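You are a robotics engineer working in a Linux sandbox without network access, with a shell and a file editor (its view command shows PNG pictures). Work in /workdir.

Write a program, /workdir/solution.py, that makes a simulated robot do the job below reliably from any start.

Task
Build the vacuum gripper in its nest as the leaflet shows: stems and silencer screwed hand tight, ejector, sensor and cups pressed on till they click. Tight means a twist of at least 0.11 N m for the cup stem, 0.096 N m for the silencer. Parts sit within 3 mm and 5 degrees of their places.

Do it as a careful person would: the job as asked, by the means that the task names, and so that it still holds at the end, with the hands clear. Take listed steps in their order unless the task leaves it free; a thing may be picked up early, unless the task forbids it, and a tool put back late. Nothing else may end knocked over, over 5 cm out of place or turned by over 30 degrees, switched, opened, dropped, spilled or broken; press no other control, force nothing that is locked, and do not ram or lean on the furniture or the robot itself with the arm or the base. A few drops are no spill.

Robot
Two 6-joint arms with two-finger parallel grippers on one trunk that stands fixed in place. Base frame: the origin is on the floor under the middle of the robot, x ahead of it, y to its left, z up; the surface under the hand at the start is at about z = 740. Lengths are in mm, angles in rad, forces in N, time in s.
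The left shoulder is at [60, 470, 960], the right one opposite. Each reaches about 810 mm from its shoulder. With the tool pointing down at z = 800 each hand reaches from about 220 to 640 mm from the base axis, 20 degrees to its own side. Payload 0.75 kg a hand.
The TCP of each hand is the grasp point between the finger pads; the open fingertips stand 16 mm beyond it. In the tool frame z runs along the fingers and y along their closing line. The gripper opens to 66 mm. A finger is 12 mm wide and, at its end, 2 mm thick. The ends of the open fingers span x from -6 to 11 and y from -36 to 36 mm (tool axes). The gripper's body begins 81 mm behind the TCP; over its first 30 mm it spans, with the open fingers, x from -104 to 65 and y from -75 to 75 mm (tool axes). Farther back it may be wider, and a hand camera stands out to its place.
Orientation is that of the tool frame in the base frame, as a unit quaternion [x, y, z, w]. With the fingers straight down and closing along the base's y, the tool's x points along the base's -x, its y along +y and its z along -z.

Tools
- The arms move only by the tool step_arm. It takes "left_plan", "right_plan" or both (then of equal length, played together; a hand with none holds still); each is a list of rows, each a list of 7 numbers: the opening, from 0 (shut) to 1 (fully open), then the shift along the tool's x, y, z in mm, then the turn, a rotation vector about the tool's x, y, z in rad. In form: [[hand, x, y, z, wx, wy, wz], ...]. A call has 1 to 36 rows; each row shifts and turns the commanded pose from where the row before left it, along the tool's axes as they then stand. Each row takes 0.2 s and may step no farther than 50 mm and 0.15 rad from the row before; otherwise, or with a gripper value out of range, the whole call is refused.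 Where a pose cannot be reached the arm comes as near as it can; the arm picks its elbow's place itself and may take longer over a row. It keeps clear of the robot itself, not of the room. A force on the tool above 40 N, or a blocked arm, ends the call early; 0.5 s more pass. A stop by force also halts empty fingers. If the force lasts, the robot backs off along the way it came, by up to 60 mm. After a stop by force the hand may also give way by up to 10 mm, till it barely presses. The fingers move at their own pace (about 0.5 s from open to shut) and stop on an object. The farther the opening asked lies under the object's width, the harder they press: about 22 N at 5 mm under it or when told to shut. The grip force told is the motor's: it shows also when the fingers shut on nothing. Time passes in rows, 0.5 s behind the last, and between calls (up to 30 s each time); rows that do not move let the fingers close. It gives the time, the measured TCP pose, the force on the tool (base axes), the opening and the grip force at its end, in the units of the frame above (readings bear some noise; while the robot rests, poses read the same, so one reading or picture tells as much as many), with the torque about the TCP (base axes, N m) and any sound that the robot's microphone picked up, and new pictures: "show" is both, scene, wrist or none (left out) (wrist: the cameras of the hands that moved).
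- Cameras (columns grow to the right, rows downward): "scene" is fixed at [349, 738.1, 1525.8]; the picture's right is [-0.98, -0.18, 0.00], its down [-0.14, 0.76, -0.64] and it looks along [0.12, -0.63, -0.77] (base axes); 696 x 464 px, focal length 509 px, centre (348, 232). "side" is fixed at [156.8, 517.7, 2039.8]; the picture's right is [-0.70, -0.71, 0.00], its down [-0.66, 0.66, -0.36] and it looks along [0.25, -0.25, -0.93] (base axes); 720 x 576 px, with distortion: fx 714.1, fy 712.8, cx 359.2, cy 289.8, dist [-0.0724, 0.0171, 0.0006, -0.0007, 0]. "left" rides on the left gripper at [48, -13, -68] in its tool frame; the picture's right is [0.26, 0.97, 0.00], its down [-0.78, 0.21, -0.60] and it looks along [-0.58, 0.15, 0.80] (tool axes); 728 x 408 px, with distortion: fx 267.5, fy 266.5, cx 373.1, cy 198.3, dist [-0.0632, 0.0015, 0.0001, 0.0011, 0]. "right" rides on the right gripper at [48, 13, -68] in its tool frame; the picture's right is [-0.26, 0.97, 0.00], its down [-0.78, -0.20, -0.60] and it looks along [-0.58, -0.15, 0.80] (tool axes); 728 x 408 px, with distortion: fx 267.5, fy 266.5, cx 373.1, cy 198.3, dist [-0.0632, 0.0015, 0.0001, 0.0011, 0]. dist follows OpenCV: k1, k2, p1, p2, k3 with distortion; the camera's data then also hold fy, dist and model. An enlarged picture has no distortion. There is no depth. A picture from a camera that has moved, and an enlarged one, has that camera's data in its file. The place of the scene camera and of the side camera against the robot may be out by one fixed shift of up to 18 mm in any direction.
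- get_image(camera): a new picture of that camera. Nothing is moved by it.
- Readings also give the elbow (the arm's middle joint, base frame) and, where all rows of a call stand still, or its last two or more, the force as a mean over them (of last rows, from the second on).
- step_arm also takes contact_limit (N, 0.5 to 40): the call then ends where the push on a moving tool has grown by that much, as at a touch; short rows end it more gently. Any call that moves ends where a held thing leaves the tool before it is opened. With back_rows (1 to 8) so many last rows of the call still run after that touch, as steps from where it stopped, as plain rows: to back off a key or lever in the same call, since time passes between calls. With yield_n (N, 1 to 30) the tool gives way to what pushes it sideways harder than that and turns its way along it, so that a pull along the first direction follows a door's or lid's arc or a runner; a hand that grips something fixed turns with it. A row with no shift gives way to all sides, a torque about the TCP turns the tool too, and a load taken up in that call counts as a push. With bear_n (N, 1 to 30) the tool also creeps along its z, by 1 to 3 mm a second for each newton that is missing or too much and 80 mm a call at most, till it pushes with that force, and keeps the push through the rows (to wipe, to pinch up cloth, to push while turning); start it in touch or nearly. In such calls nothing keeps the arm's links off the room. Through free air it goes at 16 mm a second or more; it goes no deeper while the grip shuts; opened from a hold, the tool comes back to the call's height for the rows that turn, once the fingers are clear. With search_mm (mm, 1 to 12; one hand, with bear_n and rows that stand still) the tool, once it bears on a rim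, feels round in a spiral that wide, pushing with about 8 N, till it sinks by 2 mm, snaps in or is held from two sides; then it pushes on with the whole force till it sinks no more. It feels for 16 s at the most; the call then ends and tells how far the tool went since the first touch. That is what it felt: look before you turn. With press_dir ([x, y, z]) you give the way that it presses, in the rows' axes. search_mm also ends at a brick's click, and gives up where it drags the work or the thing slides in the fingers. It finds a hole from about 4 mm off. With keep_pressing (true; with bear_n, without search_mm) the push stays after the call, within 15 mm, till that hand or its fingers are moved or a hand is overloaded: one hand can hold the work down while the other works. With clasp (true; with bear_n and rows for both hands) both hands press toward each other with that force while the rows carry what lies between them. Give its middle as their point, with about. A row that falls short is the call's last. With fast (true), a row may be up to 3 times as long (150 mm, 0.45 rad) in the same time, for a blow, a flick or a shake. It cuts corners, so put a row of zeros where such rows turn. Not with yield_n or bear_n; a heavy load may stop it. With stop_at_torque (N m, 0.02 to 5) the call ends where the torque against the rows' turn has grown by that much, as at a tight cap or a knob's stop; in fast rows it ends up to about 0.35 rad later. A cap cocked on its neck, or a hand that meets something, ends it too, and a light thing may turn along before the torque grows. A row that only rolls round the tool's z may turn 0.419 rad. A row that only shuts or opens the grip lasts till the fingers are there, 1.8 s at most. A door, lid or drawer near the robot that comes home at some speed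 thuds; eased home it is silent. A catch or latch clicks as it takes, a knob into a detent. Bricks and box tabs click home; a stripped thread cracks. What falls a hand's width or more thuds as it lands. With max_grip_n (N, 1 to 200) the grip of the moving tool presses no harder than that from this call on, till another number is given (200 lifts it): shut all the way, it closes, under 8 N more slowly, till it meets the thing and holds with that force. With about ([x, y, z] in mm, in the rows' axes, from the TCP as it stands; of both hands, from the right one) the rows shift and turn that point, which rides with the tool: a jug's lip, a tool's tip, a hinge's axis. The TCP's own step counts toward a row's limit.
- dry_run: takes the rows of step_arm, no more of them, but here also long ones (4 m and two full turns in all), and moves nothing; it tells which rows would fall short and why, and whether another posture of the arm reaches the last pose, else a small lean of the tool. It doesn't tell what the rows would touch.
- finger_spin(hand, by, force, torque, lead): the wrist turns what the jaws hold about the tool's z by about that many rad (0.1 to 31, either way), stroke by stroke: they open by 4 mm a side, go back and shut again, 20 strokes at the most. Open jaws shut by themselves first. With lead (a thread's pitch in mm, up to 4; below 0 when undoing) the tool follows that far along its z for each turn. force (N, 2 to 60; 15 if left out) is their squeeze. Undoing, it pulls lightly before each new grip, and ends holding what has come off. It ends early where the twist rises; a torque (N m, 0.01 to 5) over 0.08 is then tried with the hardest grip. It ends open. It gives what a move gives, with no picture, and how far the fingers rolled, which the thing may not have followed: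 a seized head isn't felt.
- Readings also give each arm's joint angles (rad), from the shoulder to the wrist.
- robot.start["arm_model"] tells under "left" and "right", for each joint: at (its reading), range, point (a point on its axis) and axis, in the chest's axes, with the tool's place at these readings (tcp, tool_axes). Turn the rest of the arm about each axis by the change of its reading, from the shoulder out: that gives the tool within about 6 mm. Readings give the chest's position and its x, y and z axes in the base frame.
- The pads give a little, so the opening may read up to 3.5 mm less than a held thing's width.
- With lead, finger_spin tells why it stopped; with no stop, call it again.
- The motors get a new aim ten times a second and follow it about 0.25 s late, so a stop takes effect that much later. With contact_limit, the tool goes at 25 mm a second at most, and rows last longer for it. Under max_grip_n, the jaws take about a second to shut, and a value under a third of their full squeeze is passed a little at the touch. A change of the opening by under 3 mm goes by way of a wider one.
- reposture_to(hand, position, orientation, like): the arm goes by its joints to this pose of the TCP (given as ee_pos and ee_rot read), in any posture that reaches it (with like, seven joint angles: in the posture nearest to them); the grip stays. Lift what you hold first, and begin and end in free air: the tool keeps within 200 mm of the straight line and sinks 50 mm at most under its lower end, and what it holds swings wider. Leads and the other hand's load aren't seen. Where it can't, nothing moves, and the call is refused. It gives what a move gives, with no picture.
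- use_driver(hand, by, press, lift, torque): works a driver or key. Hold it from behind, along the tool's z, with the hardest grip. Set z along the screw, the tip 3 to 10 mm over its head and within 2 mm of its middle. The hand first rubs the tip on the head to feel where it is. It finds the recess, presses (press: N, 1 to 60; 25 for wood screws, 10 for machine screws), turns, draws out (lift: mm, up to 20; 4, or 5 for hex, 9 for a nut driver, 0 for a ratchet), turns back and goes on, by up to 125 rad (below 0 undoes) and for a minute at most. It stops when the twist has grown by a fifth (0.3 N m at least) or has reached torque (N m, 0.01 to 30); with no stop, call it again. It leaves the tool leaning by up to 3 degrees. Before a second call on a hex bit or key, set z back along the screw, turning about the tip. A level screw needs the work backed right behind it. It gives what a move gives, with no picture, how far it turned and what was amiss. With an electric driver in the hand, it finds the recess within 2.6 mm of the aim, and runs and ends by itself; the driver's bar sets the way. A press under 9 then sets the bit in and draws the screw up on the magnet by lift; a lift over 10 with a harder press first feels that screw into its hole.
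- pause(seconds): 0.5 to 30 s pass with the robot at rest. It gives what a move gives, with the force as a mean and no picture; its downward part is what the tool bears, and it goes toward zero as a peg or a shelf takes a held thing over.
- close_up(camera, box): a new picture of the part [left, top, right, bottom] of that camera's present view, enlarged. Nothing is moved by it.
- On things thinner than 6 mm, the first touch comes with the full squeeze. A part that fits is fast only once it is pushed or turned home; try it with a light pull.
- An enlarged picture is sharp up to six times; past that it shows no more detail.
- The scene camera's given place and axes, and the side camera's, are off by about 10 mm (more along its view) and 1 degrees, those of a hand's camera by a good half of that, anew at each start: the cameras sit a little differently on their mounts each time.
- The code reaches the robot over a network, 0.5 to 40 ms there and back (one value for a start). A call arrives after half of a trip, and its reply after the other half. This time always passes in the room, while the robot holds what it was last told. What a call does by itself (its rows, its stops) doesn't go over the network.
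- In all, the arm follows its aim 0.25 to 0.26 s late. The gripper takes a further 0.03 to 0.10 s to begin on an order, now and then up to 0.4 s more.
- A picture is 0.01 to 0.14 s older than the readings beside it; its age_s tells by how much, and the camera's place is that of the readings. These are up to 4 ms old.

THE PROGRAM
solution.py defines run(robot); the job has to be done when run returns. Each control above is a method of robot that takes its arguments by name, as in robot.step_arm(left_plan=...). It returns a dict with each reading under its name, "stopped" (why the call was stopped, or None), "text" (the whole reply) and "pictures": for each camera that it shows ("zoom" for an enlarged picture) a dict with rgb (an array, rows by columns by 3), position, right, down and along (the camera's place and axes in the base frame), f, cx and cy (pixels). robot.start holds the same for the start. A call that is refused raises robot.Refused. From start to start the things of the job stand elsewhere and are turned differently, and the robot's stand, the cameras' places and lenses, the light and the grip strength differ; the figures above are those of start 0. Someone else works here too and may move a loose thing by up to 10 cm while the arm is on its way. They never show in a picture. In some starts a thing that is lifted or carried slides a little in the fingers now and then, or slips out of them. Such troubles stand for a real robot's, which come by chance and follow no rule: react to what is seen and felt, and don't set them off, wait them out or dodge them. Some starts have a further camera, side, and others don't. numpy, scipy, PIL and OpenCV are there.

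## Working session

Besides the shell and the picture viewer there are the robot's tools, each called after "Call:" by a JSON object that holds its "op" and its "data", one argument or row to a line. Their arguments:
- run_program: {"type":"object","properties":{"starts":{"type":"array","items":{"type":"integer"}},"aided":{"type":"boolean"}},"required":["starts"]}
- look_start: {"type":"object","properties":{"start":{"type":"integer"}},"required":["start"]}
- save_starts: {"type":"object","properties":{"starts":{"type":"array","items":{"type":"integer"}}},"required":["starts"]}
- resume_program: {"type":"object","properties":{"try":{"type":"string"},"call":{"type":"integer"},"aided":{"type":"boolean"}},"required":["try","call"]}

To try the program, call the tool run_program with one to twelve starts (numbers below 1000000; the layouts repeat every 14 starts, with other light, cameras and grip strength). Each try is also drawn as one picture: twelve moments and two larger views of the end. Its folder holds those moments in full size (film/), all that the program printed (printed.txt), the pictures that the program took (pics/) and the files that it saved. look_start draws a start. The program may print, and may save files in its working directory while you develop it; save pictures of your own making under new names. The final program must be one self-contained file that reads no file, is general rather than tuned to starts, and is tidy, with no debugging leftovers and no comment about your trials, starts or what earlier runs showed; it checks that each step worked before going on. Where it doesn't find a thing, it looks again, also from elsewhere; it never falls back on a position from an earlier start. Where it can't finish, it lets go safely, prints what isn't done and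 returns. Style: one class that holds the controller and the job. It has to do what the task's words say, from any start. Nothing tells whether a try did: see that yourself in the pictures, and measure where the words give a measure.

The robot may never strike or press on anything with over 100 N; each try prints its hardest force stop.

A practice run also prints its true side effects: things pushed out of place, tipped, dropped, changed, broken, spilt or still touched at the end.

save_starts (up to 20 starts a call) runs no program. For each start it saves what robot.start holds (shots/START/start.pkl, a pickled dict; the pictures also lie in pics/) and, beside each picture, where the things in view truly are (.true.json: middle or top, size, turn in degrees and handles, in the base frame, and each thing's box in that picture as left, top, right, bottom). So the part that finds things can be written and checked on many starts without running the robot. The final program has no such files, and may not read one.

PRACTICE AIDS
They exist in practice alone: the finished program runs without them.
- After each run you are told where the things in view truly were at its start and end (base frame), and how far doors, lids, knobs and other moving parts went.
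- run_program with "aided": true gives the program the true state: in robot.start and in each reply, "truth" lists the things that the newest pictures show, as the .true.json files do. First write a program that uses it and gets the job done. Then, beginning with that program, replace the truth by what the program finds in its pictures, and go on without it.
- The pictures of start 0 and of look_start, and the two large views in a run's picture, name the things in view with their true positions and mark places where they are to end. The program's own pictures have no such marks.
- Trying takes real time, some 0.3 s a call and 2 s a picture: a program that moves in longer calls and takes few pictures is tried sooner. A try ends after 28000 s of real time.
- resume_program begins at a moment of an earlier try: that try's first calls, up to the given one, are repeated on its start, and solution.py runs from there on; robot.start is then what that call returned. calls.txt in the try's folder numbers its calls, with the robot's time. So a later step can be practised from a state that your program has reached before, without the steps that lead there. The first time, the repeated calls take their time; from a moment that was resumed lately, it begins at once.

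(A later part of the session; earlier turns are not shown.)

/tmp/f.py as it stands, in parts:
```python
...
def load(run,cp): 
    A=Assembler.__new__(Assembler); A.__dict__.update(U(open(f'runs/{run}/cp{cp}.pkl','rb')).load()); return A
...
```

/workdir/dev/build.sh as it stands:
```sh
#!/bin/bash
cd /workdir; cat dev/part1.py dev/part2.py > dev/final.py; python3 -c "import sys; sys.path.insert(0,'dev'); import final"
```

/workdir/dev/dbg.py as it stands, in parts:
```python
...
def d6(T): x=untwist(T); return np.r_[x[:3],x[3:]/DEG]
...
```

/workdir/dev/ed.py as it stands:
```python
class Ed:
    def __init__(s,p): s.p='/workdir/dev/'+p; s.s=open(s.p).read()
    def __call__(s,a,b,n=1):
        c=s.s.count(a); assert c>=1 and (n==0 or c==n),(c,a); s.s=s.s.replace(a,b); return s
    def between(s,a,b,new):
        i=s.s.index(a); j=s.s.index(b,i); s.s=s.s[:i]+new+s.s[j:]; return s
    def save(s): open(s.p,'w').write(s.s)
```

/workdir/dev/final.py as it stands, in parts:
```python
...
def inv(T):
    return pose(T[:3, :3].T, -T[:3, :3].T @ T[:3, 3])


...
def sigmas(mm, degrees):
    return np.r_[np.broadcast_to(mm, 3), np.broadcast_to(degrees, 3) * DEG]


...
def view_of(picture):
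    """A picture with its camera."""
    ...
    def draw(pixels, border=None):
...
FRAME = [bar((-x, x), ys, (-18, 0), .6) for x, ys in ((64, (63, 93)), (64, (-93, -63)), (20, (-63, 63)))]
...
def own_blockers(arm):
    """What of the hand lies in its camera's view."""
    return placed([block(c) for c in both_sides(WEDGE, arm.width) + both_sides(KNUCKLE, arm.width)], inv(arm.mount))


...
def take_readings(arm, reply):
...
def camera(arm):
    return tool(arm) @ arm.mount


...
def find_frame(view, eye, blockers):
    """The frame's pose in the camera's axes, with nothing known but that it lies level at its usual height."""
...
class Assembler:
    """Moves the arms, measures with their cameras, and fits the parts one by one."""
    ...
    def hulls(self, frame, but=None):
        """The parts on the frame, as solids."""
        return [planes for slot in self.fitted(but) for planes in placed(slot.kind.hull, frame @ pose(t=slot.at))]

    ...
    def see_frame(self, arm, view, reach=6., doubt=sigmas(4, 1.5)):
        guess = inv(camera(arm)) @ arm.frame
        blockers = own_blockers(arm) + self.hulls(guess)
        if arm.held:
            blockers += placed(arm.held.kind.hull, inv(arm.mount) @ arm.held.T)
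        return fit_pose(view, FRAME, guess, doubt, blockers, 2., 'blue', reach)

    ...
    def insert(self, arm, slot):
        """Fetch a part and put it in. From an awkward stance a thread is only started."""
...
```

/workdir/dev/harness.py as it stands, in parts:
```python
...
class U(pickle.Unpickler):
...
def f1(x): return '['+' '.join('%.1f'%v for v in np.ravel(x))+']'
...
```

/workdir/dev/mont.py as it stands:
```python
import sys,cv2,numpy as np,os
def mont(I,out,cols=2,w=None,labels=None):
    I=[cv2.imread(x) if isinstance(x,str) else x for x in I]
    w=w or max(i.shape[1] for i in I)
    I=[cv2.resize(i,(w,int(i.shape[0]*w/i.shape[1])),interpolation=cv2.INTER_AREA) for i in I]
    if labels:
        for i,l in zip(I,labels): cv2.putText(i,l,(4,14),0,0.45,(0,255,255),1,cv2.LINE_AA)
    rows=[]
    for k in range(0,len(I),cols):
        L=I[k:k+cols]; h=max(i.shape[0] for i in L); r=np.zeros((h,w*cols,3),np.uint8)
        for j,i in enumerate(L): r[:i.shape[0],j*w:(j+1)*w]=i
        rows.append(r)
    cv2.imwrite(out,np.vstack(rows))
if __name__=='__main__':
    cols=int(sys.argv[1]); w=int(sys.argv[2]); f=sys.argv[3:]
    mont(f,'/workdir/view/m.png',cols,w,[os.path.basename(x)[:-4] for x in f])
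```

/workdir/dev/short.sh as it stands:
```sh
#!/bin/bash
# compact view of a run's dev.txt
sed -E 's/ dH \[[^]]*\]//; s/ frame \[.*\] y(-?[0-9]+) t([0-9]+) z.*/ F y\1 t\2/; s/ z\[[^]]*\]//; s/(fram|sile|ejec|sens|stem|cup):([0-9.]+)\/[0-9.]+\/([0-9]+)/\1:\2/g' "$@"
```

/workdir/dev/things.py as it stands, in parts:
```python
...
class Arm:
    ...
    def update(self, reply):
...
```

View /workdir/runs/037_start24/film.png

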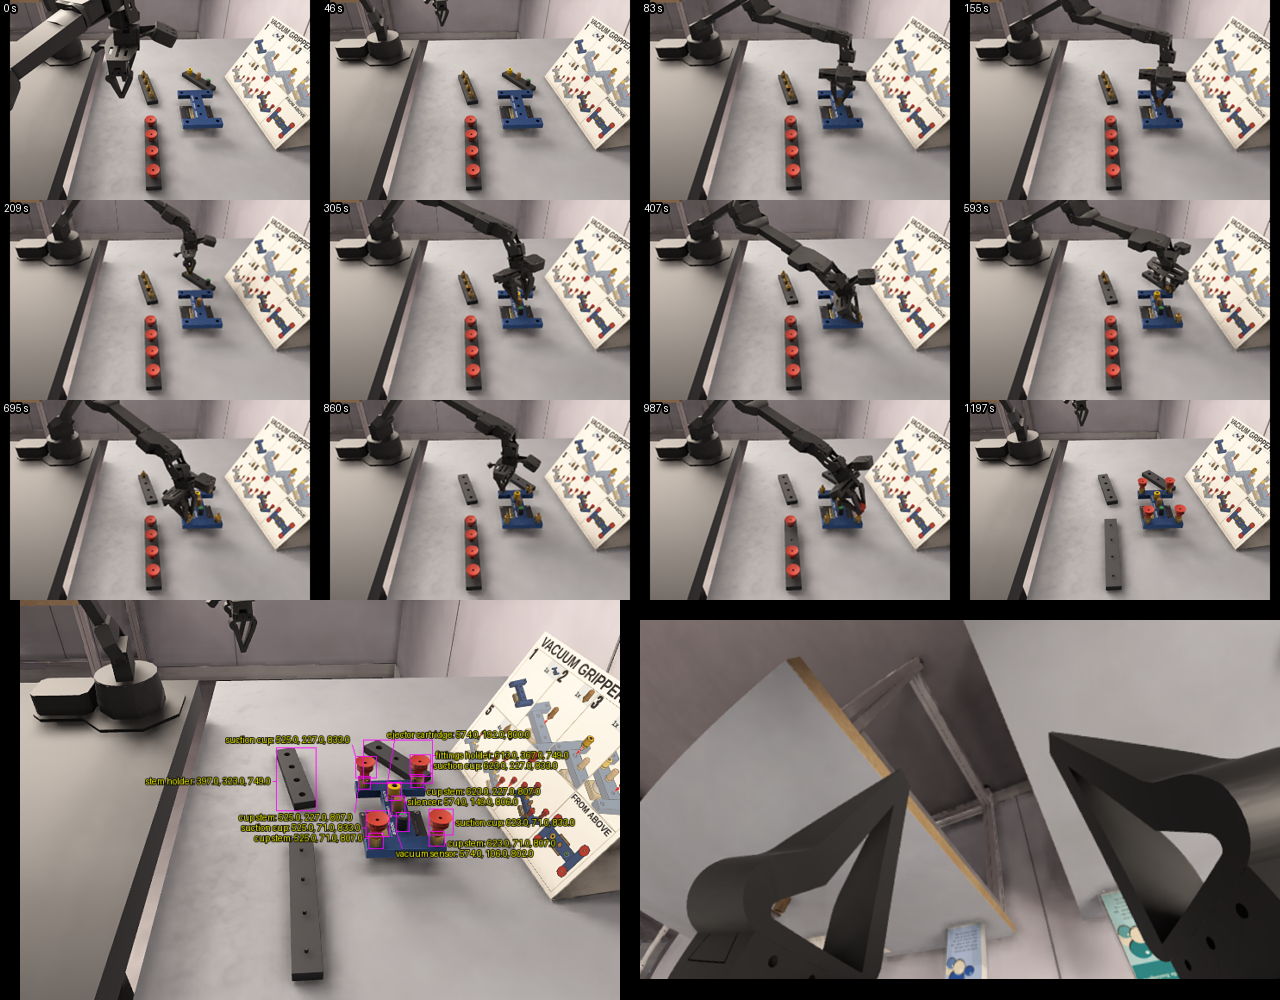

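```bash
cd /workdir; bash dev/short.sh runs/037_start24/dev.txt | grep -v -E "guide|fingers .*\[|senses|held real|  mouth" | cut -c1-200
```

```text
#16 t20 calibrated left fram:0.99 fram:0.89 fram:1.00 fram:1.00 [0.0 0.0 0.1 0.9 -1.2 1.4] [576.9 146.5 793.3 0.0 0.0 -0.4] []
#31 t40 calibrated right fram:0.87 fram:0.95 fram:0.99 fram:0.99 [0.0 -0.3 0.2 -0.9 0.5 2.3] [575.3 146.2 795.3 0.0 0.0 -0.3] []
#31 t40 CHECKPOINT silencer [0. 0.] real 54
#38 t49  identify left silencer [617.1 363.4 773.0] stem:0.26 sile:0.73 [616.9 363.7 770.2] tilt 0 head 0 []
#38 t49  take left own 15 lean 15 turn -12
#47 t60  taken w 16.8 sile:0.72 sile:0.72 [-0.8 -0.1 -0.4 0.3 -0.1 -0.1] [-0.8 0.0 -0.7] []
#47 t60  engage lean 15 [-68.0 0.0 68.0]
#69 t80   press 3 False 6 [1.0 0.0 -2.4] [-11.5, 6.6, 7.9]
#99 t184   screw 4.06 turns 5 4 6 6 5 -1 2 8 4 2 4 4 -5 4 1 2 17 22
#106 t192   height True -0.10 fram:0.95 fram:0.81 sile:0.71 [] frame []
#106 t192 CHECKPOINT ejector [ 0. 43.] real 281
#113 t201  identify left ejector [585.2 408.9 773.0] ejec:0.89 [585.8 409.0 763.8] tilt 0 head 0 []
#113 t201  take left own 10 lean 10 turn 0
#124 t212  taken w 20.4 ejec:0.82 ejec:0.84 [-0.1 0.0 0.1 -0.1 0.0 0.0] [-0.4 -0.2 -0.7] []
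#124 t212  engage lean 10 [-100.0 -32.0 4.0]
#142 t228   press 3 False 6 [3.0 -1.0 -1.6] [-5.2, 1.8, 8.1]
#163 t242   press 3 False 2 [0.5 0.1 -3.3] [-4.7, 3.1, 3.1]
#170 t248    !! step_arm snap None
#170 t248   press 24 True 6 [-0.5 0.3 -11.3] [8.2, -5.3, 15.7]
#177 t254   height True 1.02 fram:0.95 fram:0.67 ejec:0.86 [] frame []
#177 t254 CHECKPOINT sensor [  0. -43.] real 388
#184 t263  identify left sensor [652.1 315.1 773.0] sens:0.84 [648.0 319.3 766.6] tilt 0 head 0 []
#184 t263  take left own 25 lean 25 turn 0
#194 t274  taken w 16.8 sens:0.84 sens:0.90 [-0.3 -0.2 -0.8 0.7 -0.0 -0.3] [-1.3 0.1 -0.4] []
#194 t274  engage lean 25 [-56.0 -24.0 -16.0]
#221 t296   press 3 False 5 [0.6 -0.7 -3.8] [-1.8, 2.1, 5.6]
#226 t300    !! step_arm snap None
#226 t300   press 20 True 4 [-1.2 1.2 -6.0] [-2.6, -0.7, 11.5]
#233 t306   height True 0.26 fram:1.00 fram:0.83 sens:0.86 [] frame []
#233 t306 CHECKPOINT stem [ 49. -78.] real 478
#239 t315  nothing at left [560.0 80.0]
#242 t318  nothing at left [560.0 240.0]
#246 t321  identify left stem [415.5 248.8 773.0] stem:0.78 sile:0.30 [416.7 249.8 769.9] tilt 0 head 0 []
#246 t321  take left own 35 lean 35 turn -32
#256 t333  taken w 20.4 stem:0.73 stem:0.70 [-0.8 0.1 -0.9 -0.9 -0.0 0.6] [-1.6 1.1 -0.6] []
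#256 t333  engage lean 35 [-24.0 16.0 24.0]
#284 t356   press 3 False 3 [1.8 -0.7 -3.2] [-13.9, 10.6, 6.7]
#350 t497   screw 3.98 turns 5 2 4 7 6 5 3 9 2 7 11 9 5 3 7 5 5 5 6 4 8 12 4 1 -1 5 -1 4 0 7 1 8 -4 11 12 26
#357 t505   height True -1.01 fram:0.81 fram:0.74 stem:0.69 [] frame []
#357 t505 CHECKPOINT stem [49. 78.] real 773
#361 t509  identify left stem [405.3 296.9 773.0] stem:0.77 sile:0.26 [406.8 296.9 769.4] tilt 0 head 0 []
#361 t509  take left own 20 lean 20 turn -32
#372 t522  taken w 20.7 stem:0.73 stem:0.73 [-0.3 -0.0 -1.3 -0.5 0.0 0.2] [-0.8 0.3 0.6] []
#372 t522  engage lean 20 [-64.0 0.0 64.0]
#397 t543   press 3 False 4 [1.7 -0.2 -3.5] [2.0, -1.1, 7.9]
#429 t652   screw 4.21 turns 7 4 10 6 7 1 -4 9 9 2 1 13 0 3 4 5 15 21 33
#436 t660   height True -1.46 fram:0.91 fram:0.77 stem:0.73 [] frame []
#436 t660 CHECKPOINT stem [-49. -78.] real 989
#440 t664  identify left stem [394.8 344.2 773.0] stem:0.75 sile:0.49 [396.5 344.3 769.9] tilt 0 head 0 []
#440 t664  take left own 20 lean 20 turn -36
#450 t676  taken w 20.7 stem:0.80 stem:0.75 [0.2 -0.1 -0.8 -0.3 0.3 0.1] [-0.9 0.4 -0.1] []
#450 t676  engage lean 20 [-68.0 0.0 68.0]
#477 t698   press 3 False 6 [2.3 -3.4 -2.2] [-2.0, 1.7, 6.7]
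#500 t714   press 3 False 2 [0.6 -0.5 -3.4] [-1.1, 2.4, 2.5]
#530 t820   screw 4.06 turns 5 10 5 5 11 8 7 5 7 7 3 7 8 9 -4 2 20 21
#537 t827   height True -0.76 fram:0.93 fram:0.63 stem:0.77 [] frame []
#537 t827 CHECKPOINT stem [-49.  78.] real 1218
#541 t832  identify left stem [385.6 391.0 773.0] stem:0.82 sile:0.50 [387.6 391.0 769.5] tilt 0 head 0 []
#541 t832  take left own 0 lean 0 turn 0
#551 t843  taken w 20.7 stem:0.70 stem:0.75 [1.4 -0.1 -0.0 0.2 -0.2 -0.0] [-0.9 0.3 0.5] []
#551 t843  engage lean 0 [-100.0 0.0 100.0]
#576 t864   press 3 False 2 [0.6 -0.7 -3.2] [-8.8, 4.4, 4.4]
#599 t923   screw 4.06 turns 6 2 6 3 6 6 1 5 -3 6 3 2 4 -2 23
#606 t932   height True -0.99 fram:0.94 fram:0.88 stem:0.69 [] frame []
#606 t932 CHECKPOINT cup [ 49. -78.] real 1369
#613 t942  identify left cup [413.0 25.1 773.0] cup:0.61 [411.0 28.3 774.2] tilt 0 head 0 []
#613 t942  take left own 45 lean 45 turn -28
#625 t961  taken w 30.8 cup:0.78 cup:0.87 [-1.5 0.7 -0.9 -1.4 -0.4 1.4] [-0.4 1.4 -1.9] []
#625 t961  engage lean 45 [-36.0 0.0 36.0]
#647 t979   press 3 False 2 [0.3 0.0 -3.9] [-0.5, 1.1, 2.6]
#660 t988   press 3 False 2 [0.5 -0.3 -3.8] [0.3, -0.3, 3.2]
#664 t992    !! step_arm snap None
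#664 t992   press 12 True 3 [0.2 -0.0 -4.7] [-6.1, 4.8, 5.2]
#671 t998   height True 0.23 fram:1.00 fram:0.91 cup:0.85 [] frame []
#671 t998 CHECKPOINT cup [49. 78.] real 1469
#675 t1002  identify left cup [412.7 -43.0 773.0] cup:0.78 [411.8 -37.8 773.5] tilt 0 head 0 []
#675 t1002  take left own 20 lean 20 turn 0
#685 t1013  taken w 31.1 cup:0.80 cup:0.83 [0.3 0.4 -0.6 -0.5 -0.4 0.2] [-0.3 0.6 -1.9] []
#685 t1013  engage lean 20 [-64.0 0.0 64.0]
#711 t1035   press 3 False 4 [0.8 0.5 -6.5] [-4.3, 1.5, 2.3]
#714 t1038    !! step_arm snap None
#714 t1038   press 12 True 2 [-0.4 -0.1 -2.6] [-5.4, 2.3, 3.1]
#721 t1044   height True 0.70 fram:0.97 fram:0.73 cup:0.85 [] frame []
#721 t1044 CHECKPOINT cup [-49. -78.] real 1541
#727 t1053  identify right cup [414.4 -102.6 773.0] cup:0.80 [410.7 -103.8 775.7] tilt 0 head 0 []
#727 t1053  put aside right
#730 t1057  take right own 0 lean 0 turn 0
#740 t1068  taken w 31.9 cup:0.86 cup:0.83 [0.9 -0.4 -0.5 0.8 0.2 -0.0] [0.4 0.2 -0.9] []
#752 t1080   press 1.5 False 6 [0.5 1.0 -1.5] [1.5, 0.8, 0.4]
#755 t1084  set down [320.0 0.0 754.8] tilt 0 head 0 cup:0.83
#755 t1084  put aside -> True
#760 t1094  identify left cup [318.9 3.1 773.0] cup:0.74 [320.8 0.4 754.5] tilt 0 head 0 []
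#760 t1094  take left own 20 lean 20 turn 0
#773 t1108  taken w 30.5 cup:0.79 cup:0.84 [-0.5 -0.3 -2.1 0.2 -0.3 -0.1] [0.1 0.1 -0.5] []
#773 t1108  engage lean 20 [-64.0 0.0 64.0]
#789 t1121   press 3 False 4 [1.5 -1.0 -4.6] [2.2, -1.8, 2.6]
#793 t1124    !! step_arm snap None
#793 t1124   press 12 True 3 [0.5 -0.4 -4.6] [-10.3, 8.1, 4.8]
#800 t1131   height True -0.09 fram:0.99 fram:0.83 cup:0.85 [] frame []
#800 t1131 CHECKPOINT cup [-49.  78.] real 1652
#805 t1140  nothing at right [414.4 -102.6]
#811 t1148  nothing at left [674.5 371.5]
#815 t1152  identify left cup [411.7 89.5 773.0] cup:0.75 [409.7 95.3 773.1] tilt 0 head 0 []
#815 t1152  take left own 20 lean 20 turn 0
#825 t1163  taken w 31.6 cup:0.82 cup:0.83 [0.8 0.1 -0.9 -0.3 0.3 0.1] [-0.1 -0.0 -1.2] []
#825 t1163  engage lean 20 [-100.0 0.0 100.0]
#845 t1180   press 3 False 5 [0.9 0.3 -5.5] [-4.5, 1.0, 2.3]
#849 t1183    !! step_arm snap None
#849 t1183   press 12 True 3 [0.3 -0.2 -3.8] [-6.4, 3.5, 6.5]
#856 t1190   height True 0.51 fram:0.90 fram:0.78 cup:0.81 [] frame []
#859 t1193  level fram:0.82 [3.1 -25.0 4.8 0.4 -0.9 90.5] []
#859 t1193 recover
```

```bash
cd /workdir; ls runs/037_start24 | grep -E "level|o023|o024"; ls runs/037_start24/pics | head -40; ls runs/037_start24/pics | tail -8; cat dev/rec.py
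```

```text
o0233_height.jpg
o0233_height1.jpg
o0246_id.jpg
o0859_level.jpg
000_left.json
000_left.png
000_right.json
000_right.png
000_scene.json
000_scene.png
000_side.json
000_side.png
003_scene.json
003_scene.png
006_left.json
006_left.png
007_zoom.json
007_zoom.png
011_left.json
011_left.png
015_left.json
015_left.png
018_left.json
018_left.png
024_right.json
024_right.png
025_zoom.json
025_zoom.png
029_right.json
029_right.png
033_right.json
033_right.png
036_right.json
036_right.png
040_scene.json
040_scene.png
043_left.json
043_left.png
044_zoom.json
044_zoom.png
048_zoom.json
048_zoom.png
055_zoom.json
055_zoom.png
901_zoom.json
901_zoom.png
910_left.json
910_left.png
911_zoom.json
911_zoom.png
914_left.json
914_left.png
"""Development only: wraps the robot and records every call."""
import pickle, os, time, copy, numpy as np, cv2
class Rec:
    def __init__(self, robot, name):
        self._r=robot; self.start=robot.start; self.Refused=robot.Refused
        self._log=[]; self._name=name; self.n=0
        self._add('start',{},robot.start)
    def _add(self,name,kw,r):
        q={k:v for k,v in r.items() if k!='pictures'}
        q['pictures']={c:{k:v for k,v in p.items() if k!='rgb'} for c,p in (r.get('pictures') or {}).items()}
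        self._log.append(dict(n=self.n,call=name,kw=copy.deepcopy(kw),r=q))
    def note(self,**kw):
        self._log.append(dict(n=self.n,call='note',kw=copy.deepcopy(kw),r={}))
    def __getattr__(self,name):
        f=getattr(self._r,name)
        def g(**kw):
            self.n+=1
            try: r=f(**kw)
            except self.Refused as e:
                self._log.append(dict(n=self.n,call=name,kw=kw,r={'refused':str(e)})); raise
            self._add(name,kw,r); return r
        return g
    def save(self):
        pickle.dump(self._log,open(self._name+'.pkl','wb'))
```

View /workdir/runs/037_start24/o0859_level.jpg

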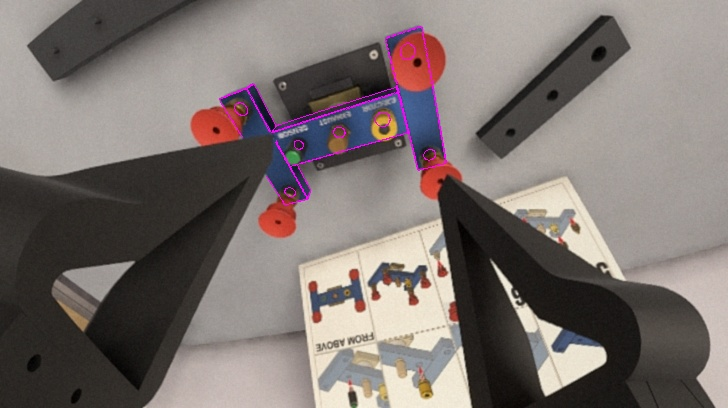

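View /workdir/runs/037_start24/pics/040_scene.png

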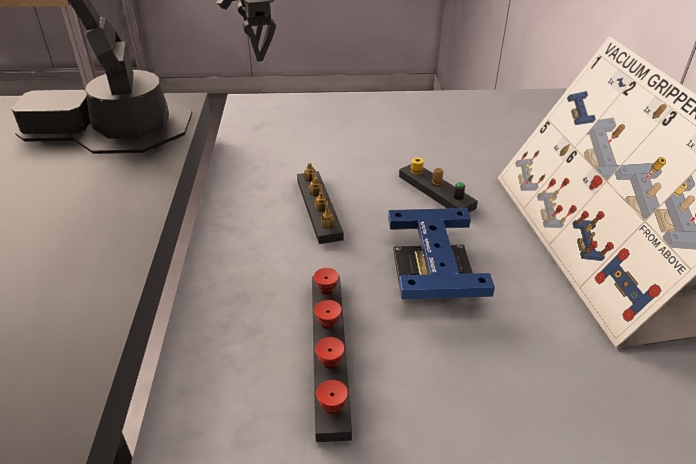

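```bash
cd /workdir; cat dev/dbg.py | head -60; cat > /tmp/lv.py <<'E'
import sys,pickle,json,glob; sys.path.insert(0,'/workdir/dev')
from harness import *
import final
from PIL import Image
run=sys.argv[1]
cps=sorted(glob.glob(run+'/cp*.pkl'),key=lambda p:int(p.split('cp')[-1][:-4]))
st=U(open(cps[-1],'rb')).load()
log=pickle.load(open(run+'/log.pkl','rb'))
e=[e for e in log if e['call']=='get_image'][-1]
pic=dict(e['r']['pictures']['left']); pic['rgb']=np.array(Image.open(sorted(glob.glob(run+'/pics/*_left.png'),key=lambda p:int(p.split('/')[-1].split('_')[0]))[-1]).convert('RGB'))
A=Assembler.__new__(Assembler); A.__dict__.update(st)
last=[x for x in log if x['n']<=e['n'] and 'left_ee_pos' in x['r']][-1]
arm=A.main; take_readings(arm,last['r']); arm.held=None
for s in A.slots: s.filled=True
view=view_of(pic)
for reach,d in ((12,sigmas(10,4)),(6,sigmas(4,1.5)),(3,sigmas(4,1.5))):
    f=A.see_frame(arm,view,reach,d); print(reach,f.share,f.count,f1(d6(inv(arm.frame)@camera(arm)@f.T)))
    if reach==12:
        guess=inv(camera(arm))@arm.frame
        cv2.imwrite('/tmp/lv.png',draw(view,FRAME,f.T,None,blockers=own_blockers(arm)+A.hulls(guess),col=(255,0,255)))
f=find_frame(view,camera(arm),own_blockers(arm)); print(f.share,f.count,f1(d6(inv(arm.frame)@camera(arm)@f.T)))
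E
python3 /tmp/lv.py runs/037_start24; python3 /tmp/lv.py runs/035_start21
```

```text
"""development: overlays and old logs with the new library"""
import pickle,glob,json,sys,time; sys.path.insert(0,'/workdir/dev')
from final import *
from mont import mont
np.set_printoptions(precision=2,suppress=True,linewidth=220)
def d6(T): x=untwist(T); return np.r_[x[:3],x[3:]/DEG]
def draw(v,shapes,T,im=None,col=(0,255,255),k=1,blockers=()):
    if im is None: im=cv2.resize(v.rgb.astype(np.uint8)[...,::-1],None,fx=k,fy=k,interpolation=cv2.INTER_CUBIC)
    P=apply(T,outline(shapes,inv(T)[:3,3],1.)[0])
    for u in project(v,P[in_sight(v,P,blockers)]): cv2.circle(im,tuple(np.round((u+.5)*k-.5).astype(int)),0,col,-1)
    return im
def pics(run):
    L=pickle.load(open(f'/workdir/runs/{run}/log.pkl','rb')); F=[(f,json.load(open(f))) for f in sorted(glob.glob(f'/workdir/runs/{run}/pics/*.json'),key=lambda f:int(f.split('/')[-1].split('_')[0])) if 'true' not in f]
    j=0
    for e in L:
        e['views']={}
        for c,p in (e['r'].get('pictures') or {}).items():
            for k in range(j,len(F)):
                f,d=F[k]
                if f.endswith(c+'.json') and np.allclose(d['position'],p['position'],atol=.11) and abs(d['cx']-p['cx'])<.1:
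                    q=dict(p); q['rgb']=cv2.imread(f[:-4]+'png')[...,::-1]; e['views'][c]=view_of(q); e['file']=f; j=k+(e['call']!='start'); break
    return L
def old_arm(path,name='left'):
    o=pickle.load(open(path,'rb')); a=arm_of(name,pickle.load(open('/workdir/shots/0/start.pkl','rb'))); b=o[name]
    for k in('home','points','axes','rest','offsets','mount','frame'): setattr(a,k,getattr(b,k))
    return a,o
12 0.46396396396396394 369 [2.4 -1.8 2.7 2.0 -0.0 0.0]
6 0.9906103286384976 551 [0.4 -1.2 0.2 0.2 -0.3 -0.0]
3 1.0 543 [0.5 -0.4 0.2 -0.9 0.4 -0.3]
0.8205128205128205 818 [0.1 -1.3 1.1 0.7 -0.3 0.2]Traceback (most recent call last):
  File "/tmp/lv.py", line 13, in <module>
    arm=A.main; take_readings(arm,last['r']); arm.held=None
        ^^^^^^
AttributeError: 'Assembler' object has no attribute 'main'
```

```bash
cd /workdir/dev; cat > /tmp/e1.py <<'E'
from ed import Ed
e=Ed('part2.py')
e("""            fit = self.see_frame(arm, view, 12, sigmas(10, 4))
            fit = fit if fit.share > .6 else""","""            fits = [self.see_frame(arm, view, reach, sigmas(reach, reach / 3)) for reach in (4, 8, 12)]
            fit = max(fits, key=lambda fit: fit.count)
            fit = fit if fit.share > .6 else""")
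e.save()
E
PYTHONPATH=. python3 /tmp/e1.py; cd ..; bash dev/build.sh; python3 /tmp/lint.py; sed -i 's/^for reach,d in .*/for reach,d in [(r,sigmas(r,r\/3)) for r in (4,8,12)]:/' /tmp/lv.py; python3 /tmp/lv.py runs/037_start24; head -c 1200 runs/037_start24/calls.txt
```

```text
undefined set()
unused {'__init__', '_'}
self? set()
fields never read {'blue', 'dark', 'red', 'green', 'white', 'warm'}
1571
4 0.9906103286384976 550 [0.5 -1.2 0.2 0.2 -0.3 -0.0]
8 0.9906103286384976 543 [0.1 -1.4 1.2 0.7 -0.2 0.1]
12 0.4577777777777778 368 [2.4 -1.9 3.0 2.3 -0.1 0.1]
0.8205128205128205 818 [0.1 -1.3 1.1 0.7 -0.3 0.2]
1 2.5 s reposture_to
2 3.8 s reposture_to
3 3.8 s get_image
4 4.6 s reposture_to
5 7.5 s step_arm
6 7.6 s get_image
7 8.1 s close_up
8 9.7 s reposture_to
9 12.0 s step_arm
10 12.1 s get_image
11 13.0 s reposture_to
12 16.5 s step_arm
13 16.5 s get_image
14 17.5 s reposture_to
15 19.8 s step_arm
16 19.8 s get_image
17 21.4 s reposture_to
18 24.1 s step_arm
19 24.8 s reposture_to
20 28.7 s step_arm
21 28.7 s get_image
22 29.2 s close_up
23 30.7 s reposture_to
24 32.6 s step_arm
25 32.6 s get_image
26 33.5 s reposture_to
27 36.7 s step_arm
28 36.7 s get_image
29 37.6 s reposture_to
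30 39.7 s step_arm
31 39.8 s get_image
32 41.1 s reposture_to
33 46.0 s step_arm
34 46.0 s get_image
35 47.1 s reposture_to
36 49.4 s step_arm
37 49.4 s get_image
38 49.5 s close_up
39 51.0 s reposture_to
40 53.3 s step_arm
41 53.4 s close_up
42 54.6 s step_arm
43 56.0 s step_arm
44 56.7 s step_arm
45 58.0 s step_arm
46 60.1 s step_arm
47 60.1 s close_up
48 61.4 s reposture_to
49 64.5 s step_arm
50 64.5 s get_image
51 64.6 s close_up
52 66.2 s step_arm
53 66.9 s step_arm
54 67.6 s step_arm
55 68.3 s step_arm
56 69.1 s step_arm
57 69.8 s step_arm
58 69.8 s close_up
59 71.1 s step_arm
60 71.8 s step_arm
61 72
```

Call:
{"op": "run_program", "data": {
  "starts": [25,18]
}}

```text
start 25: the program ran to its end; ended at 1087 s after 805 calls; force stops 0; side effects: none; picture: runs/038_start25/film.png
truly, at the start (base frame, mm): silencer middle [617.0, 442.0, 770.0], turned -109.0 degrees; ejector cartridge middle [635.0, 494.0, 764.0], turned -109.0 degrees; vacuum sensor middle [600.0, 391.0, 766.0], turned -109.0 degrees; cup stem middle [457.0, 489.0, 771.0], turned -78.0 degrees; cup stem middle [467.0, 442.0, 771.0], turned -78.0 degrees; cup stem middle [477.0, 395.0, 771.0], turned -78.0 degrees; cup stem middle [488.0, 348.0, 771.0], turned -78.0 degrees; suction cup middle [363.0, 5.0, 773.0], turned -72.0 degrees; suction cup middle [384.0, -58.0, 773.0], turned -72.0 degrees; suction cup middle [405.0, -121.0, 773.0], turned -72.0 degrees; suction cup middle [425.0, -183.0, 773.0], turned -72.0 degrees; cup holder middle [394.0, -89.0, 752.0], turned -72.0 degrees; stem holder middle [472.0, 418.0, 749.0], turned -78.0 degrees; gripper frame middle [524.0, 200.0, 771.0], turned -90.0 degrees
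truly, at the end (base frame, mm): silencer middle [524.0, 200.0, 806.0], turned 175.0 degrees; ejector cartridge middle [525.0, 242.0, 800.0], turned 127.0 degrees; vacuum sensor middle [524.0, 156.0, 802.0], turned -134.0 degrees; cup stem middle [476.0, 278.0, 807.0], turned -106.0 degrees; cup stem middle [573.0, 121.0, 807.0], turned -44.0 degrees; cup stem middle [574.0, 277.0, 807.0], turned -88.0 degrees; cup stem middle [475.0, 122.0, 807.0], turned -66.0 degrees; suction cup middle [574.0, 277.0, 833.0], turned -34.0 degrees; suction cup middle [573.0, 121.0, 833.0], turned -49.0 degrees; suction cup middle [476.0, 278.0, 833.0], turned -12.0 degrees; suction cup middle [475.0, 122.0, 833.0], turned 69.0 degrees; stem holder middle [472.0, 419.0, 749.0], turned -78.0 degrees; fittings holder middle [618.0, 442.0, 749.0], turned -109.0 degrees; gripper frame middle [524.0, 200.0, 771.0], turned -90.0 degrees
Trouble: the fingers missed the cup
The vacuum gripper is built.
calls 805 sim 1087 real 1452

start 18: the program ran to its end; ended at 1235 s after 915 calls; force stops 0; side effects: none; picture: runs/038_start18/film.png
truly, at the start (base frame, mm): silencer middle [624.0, 415.0, 770.0], turned -90.0 degrees; ejector cartridge middle [624.0, 469.0, 764.0], turned -90.0 degrees; vacuum sensor middle [624.0, 361.0, 766.0], turned -90.0 degrees; cup stem middle [443.0, 463.0, 771.0], turned -59.0 degrees; cup stem middle [468.0, 422.0, 771.0], turned -59.0 degrees; cup stem middle [492.0, 381.0, 771.0], turned -59.0 degrees; cup stem middle [517.0, 340.0, 771.0], turned -59.0 degrees; suction cup middle [373.0, 39.0, 773.0], turned -70.0 degrees; suction cup middle [396.0, -23.0, 773.0], turned -70.0 degrees; suction cup middle [418.0,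 -86.0, 773.0], turned -70.0 degrees; suction cup middle [441.0, -148.0, 773.0], turned -70.0 degrees; cup holder middle [407.0, -54.0, 752.0], turned -70.0 degrees; stem holder middle [480.0, 401.0, 749.0], turned -59.0 degrees; gripper frame middle [574.0, 150.0, 771.0], turned -90.0 degrees
truly, at the end (base frame, mm): silencer middle [574.0, 149.0, 806.0], turned -118.0 degrees; ejector cartridge middle [574.0, 192.0, 800.0], turned -150.0 degrees; vacuum sensor middle [574.0, 106.0, 802.0], turned -129.0 degrees; cup stem middle [525.0, 227.0, 807.0], turned -146.0 degrees; cup stem middle [525.0, 71.0, 807.0], turned -64.0 degrees; cup stem middle [623.0, 71.0, 807.0], turned -34.0 degrees; cup stem middle [623.0, 227.0, 807.0], turned -66.0 degrees; suction cup middle [623.0, 71.0, 833.0], turned -20.0 degrees; suction cup middle [623.0, 227.0, 833.0], turned -38.0 degrees; suction cup middle [525.0, 71.0, 833.0], turned -47.0 degrees; suction cup middle [525.0, 227.0, 833.0], turned -10.0 degrees; stem holder middle [479.0, 402.0, 749.0], turned -58.0 degrees; fittings holder middle [625.0, 415.0, 749.0], turned -90.0 degrees
Trouble: the hand cannot look there
Trouble: the hand cannot look there
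The vacuum gripper is built.
calls 915 sim 1235 real 1715
```

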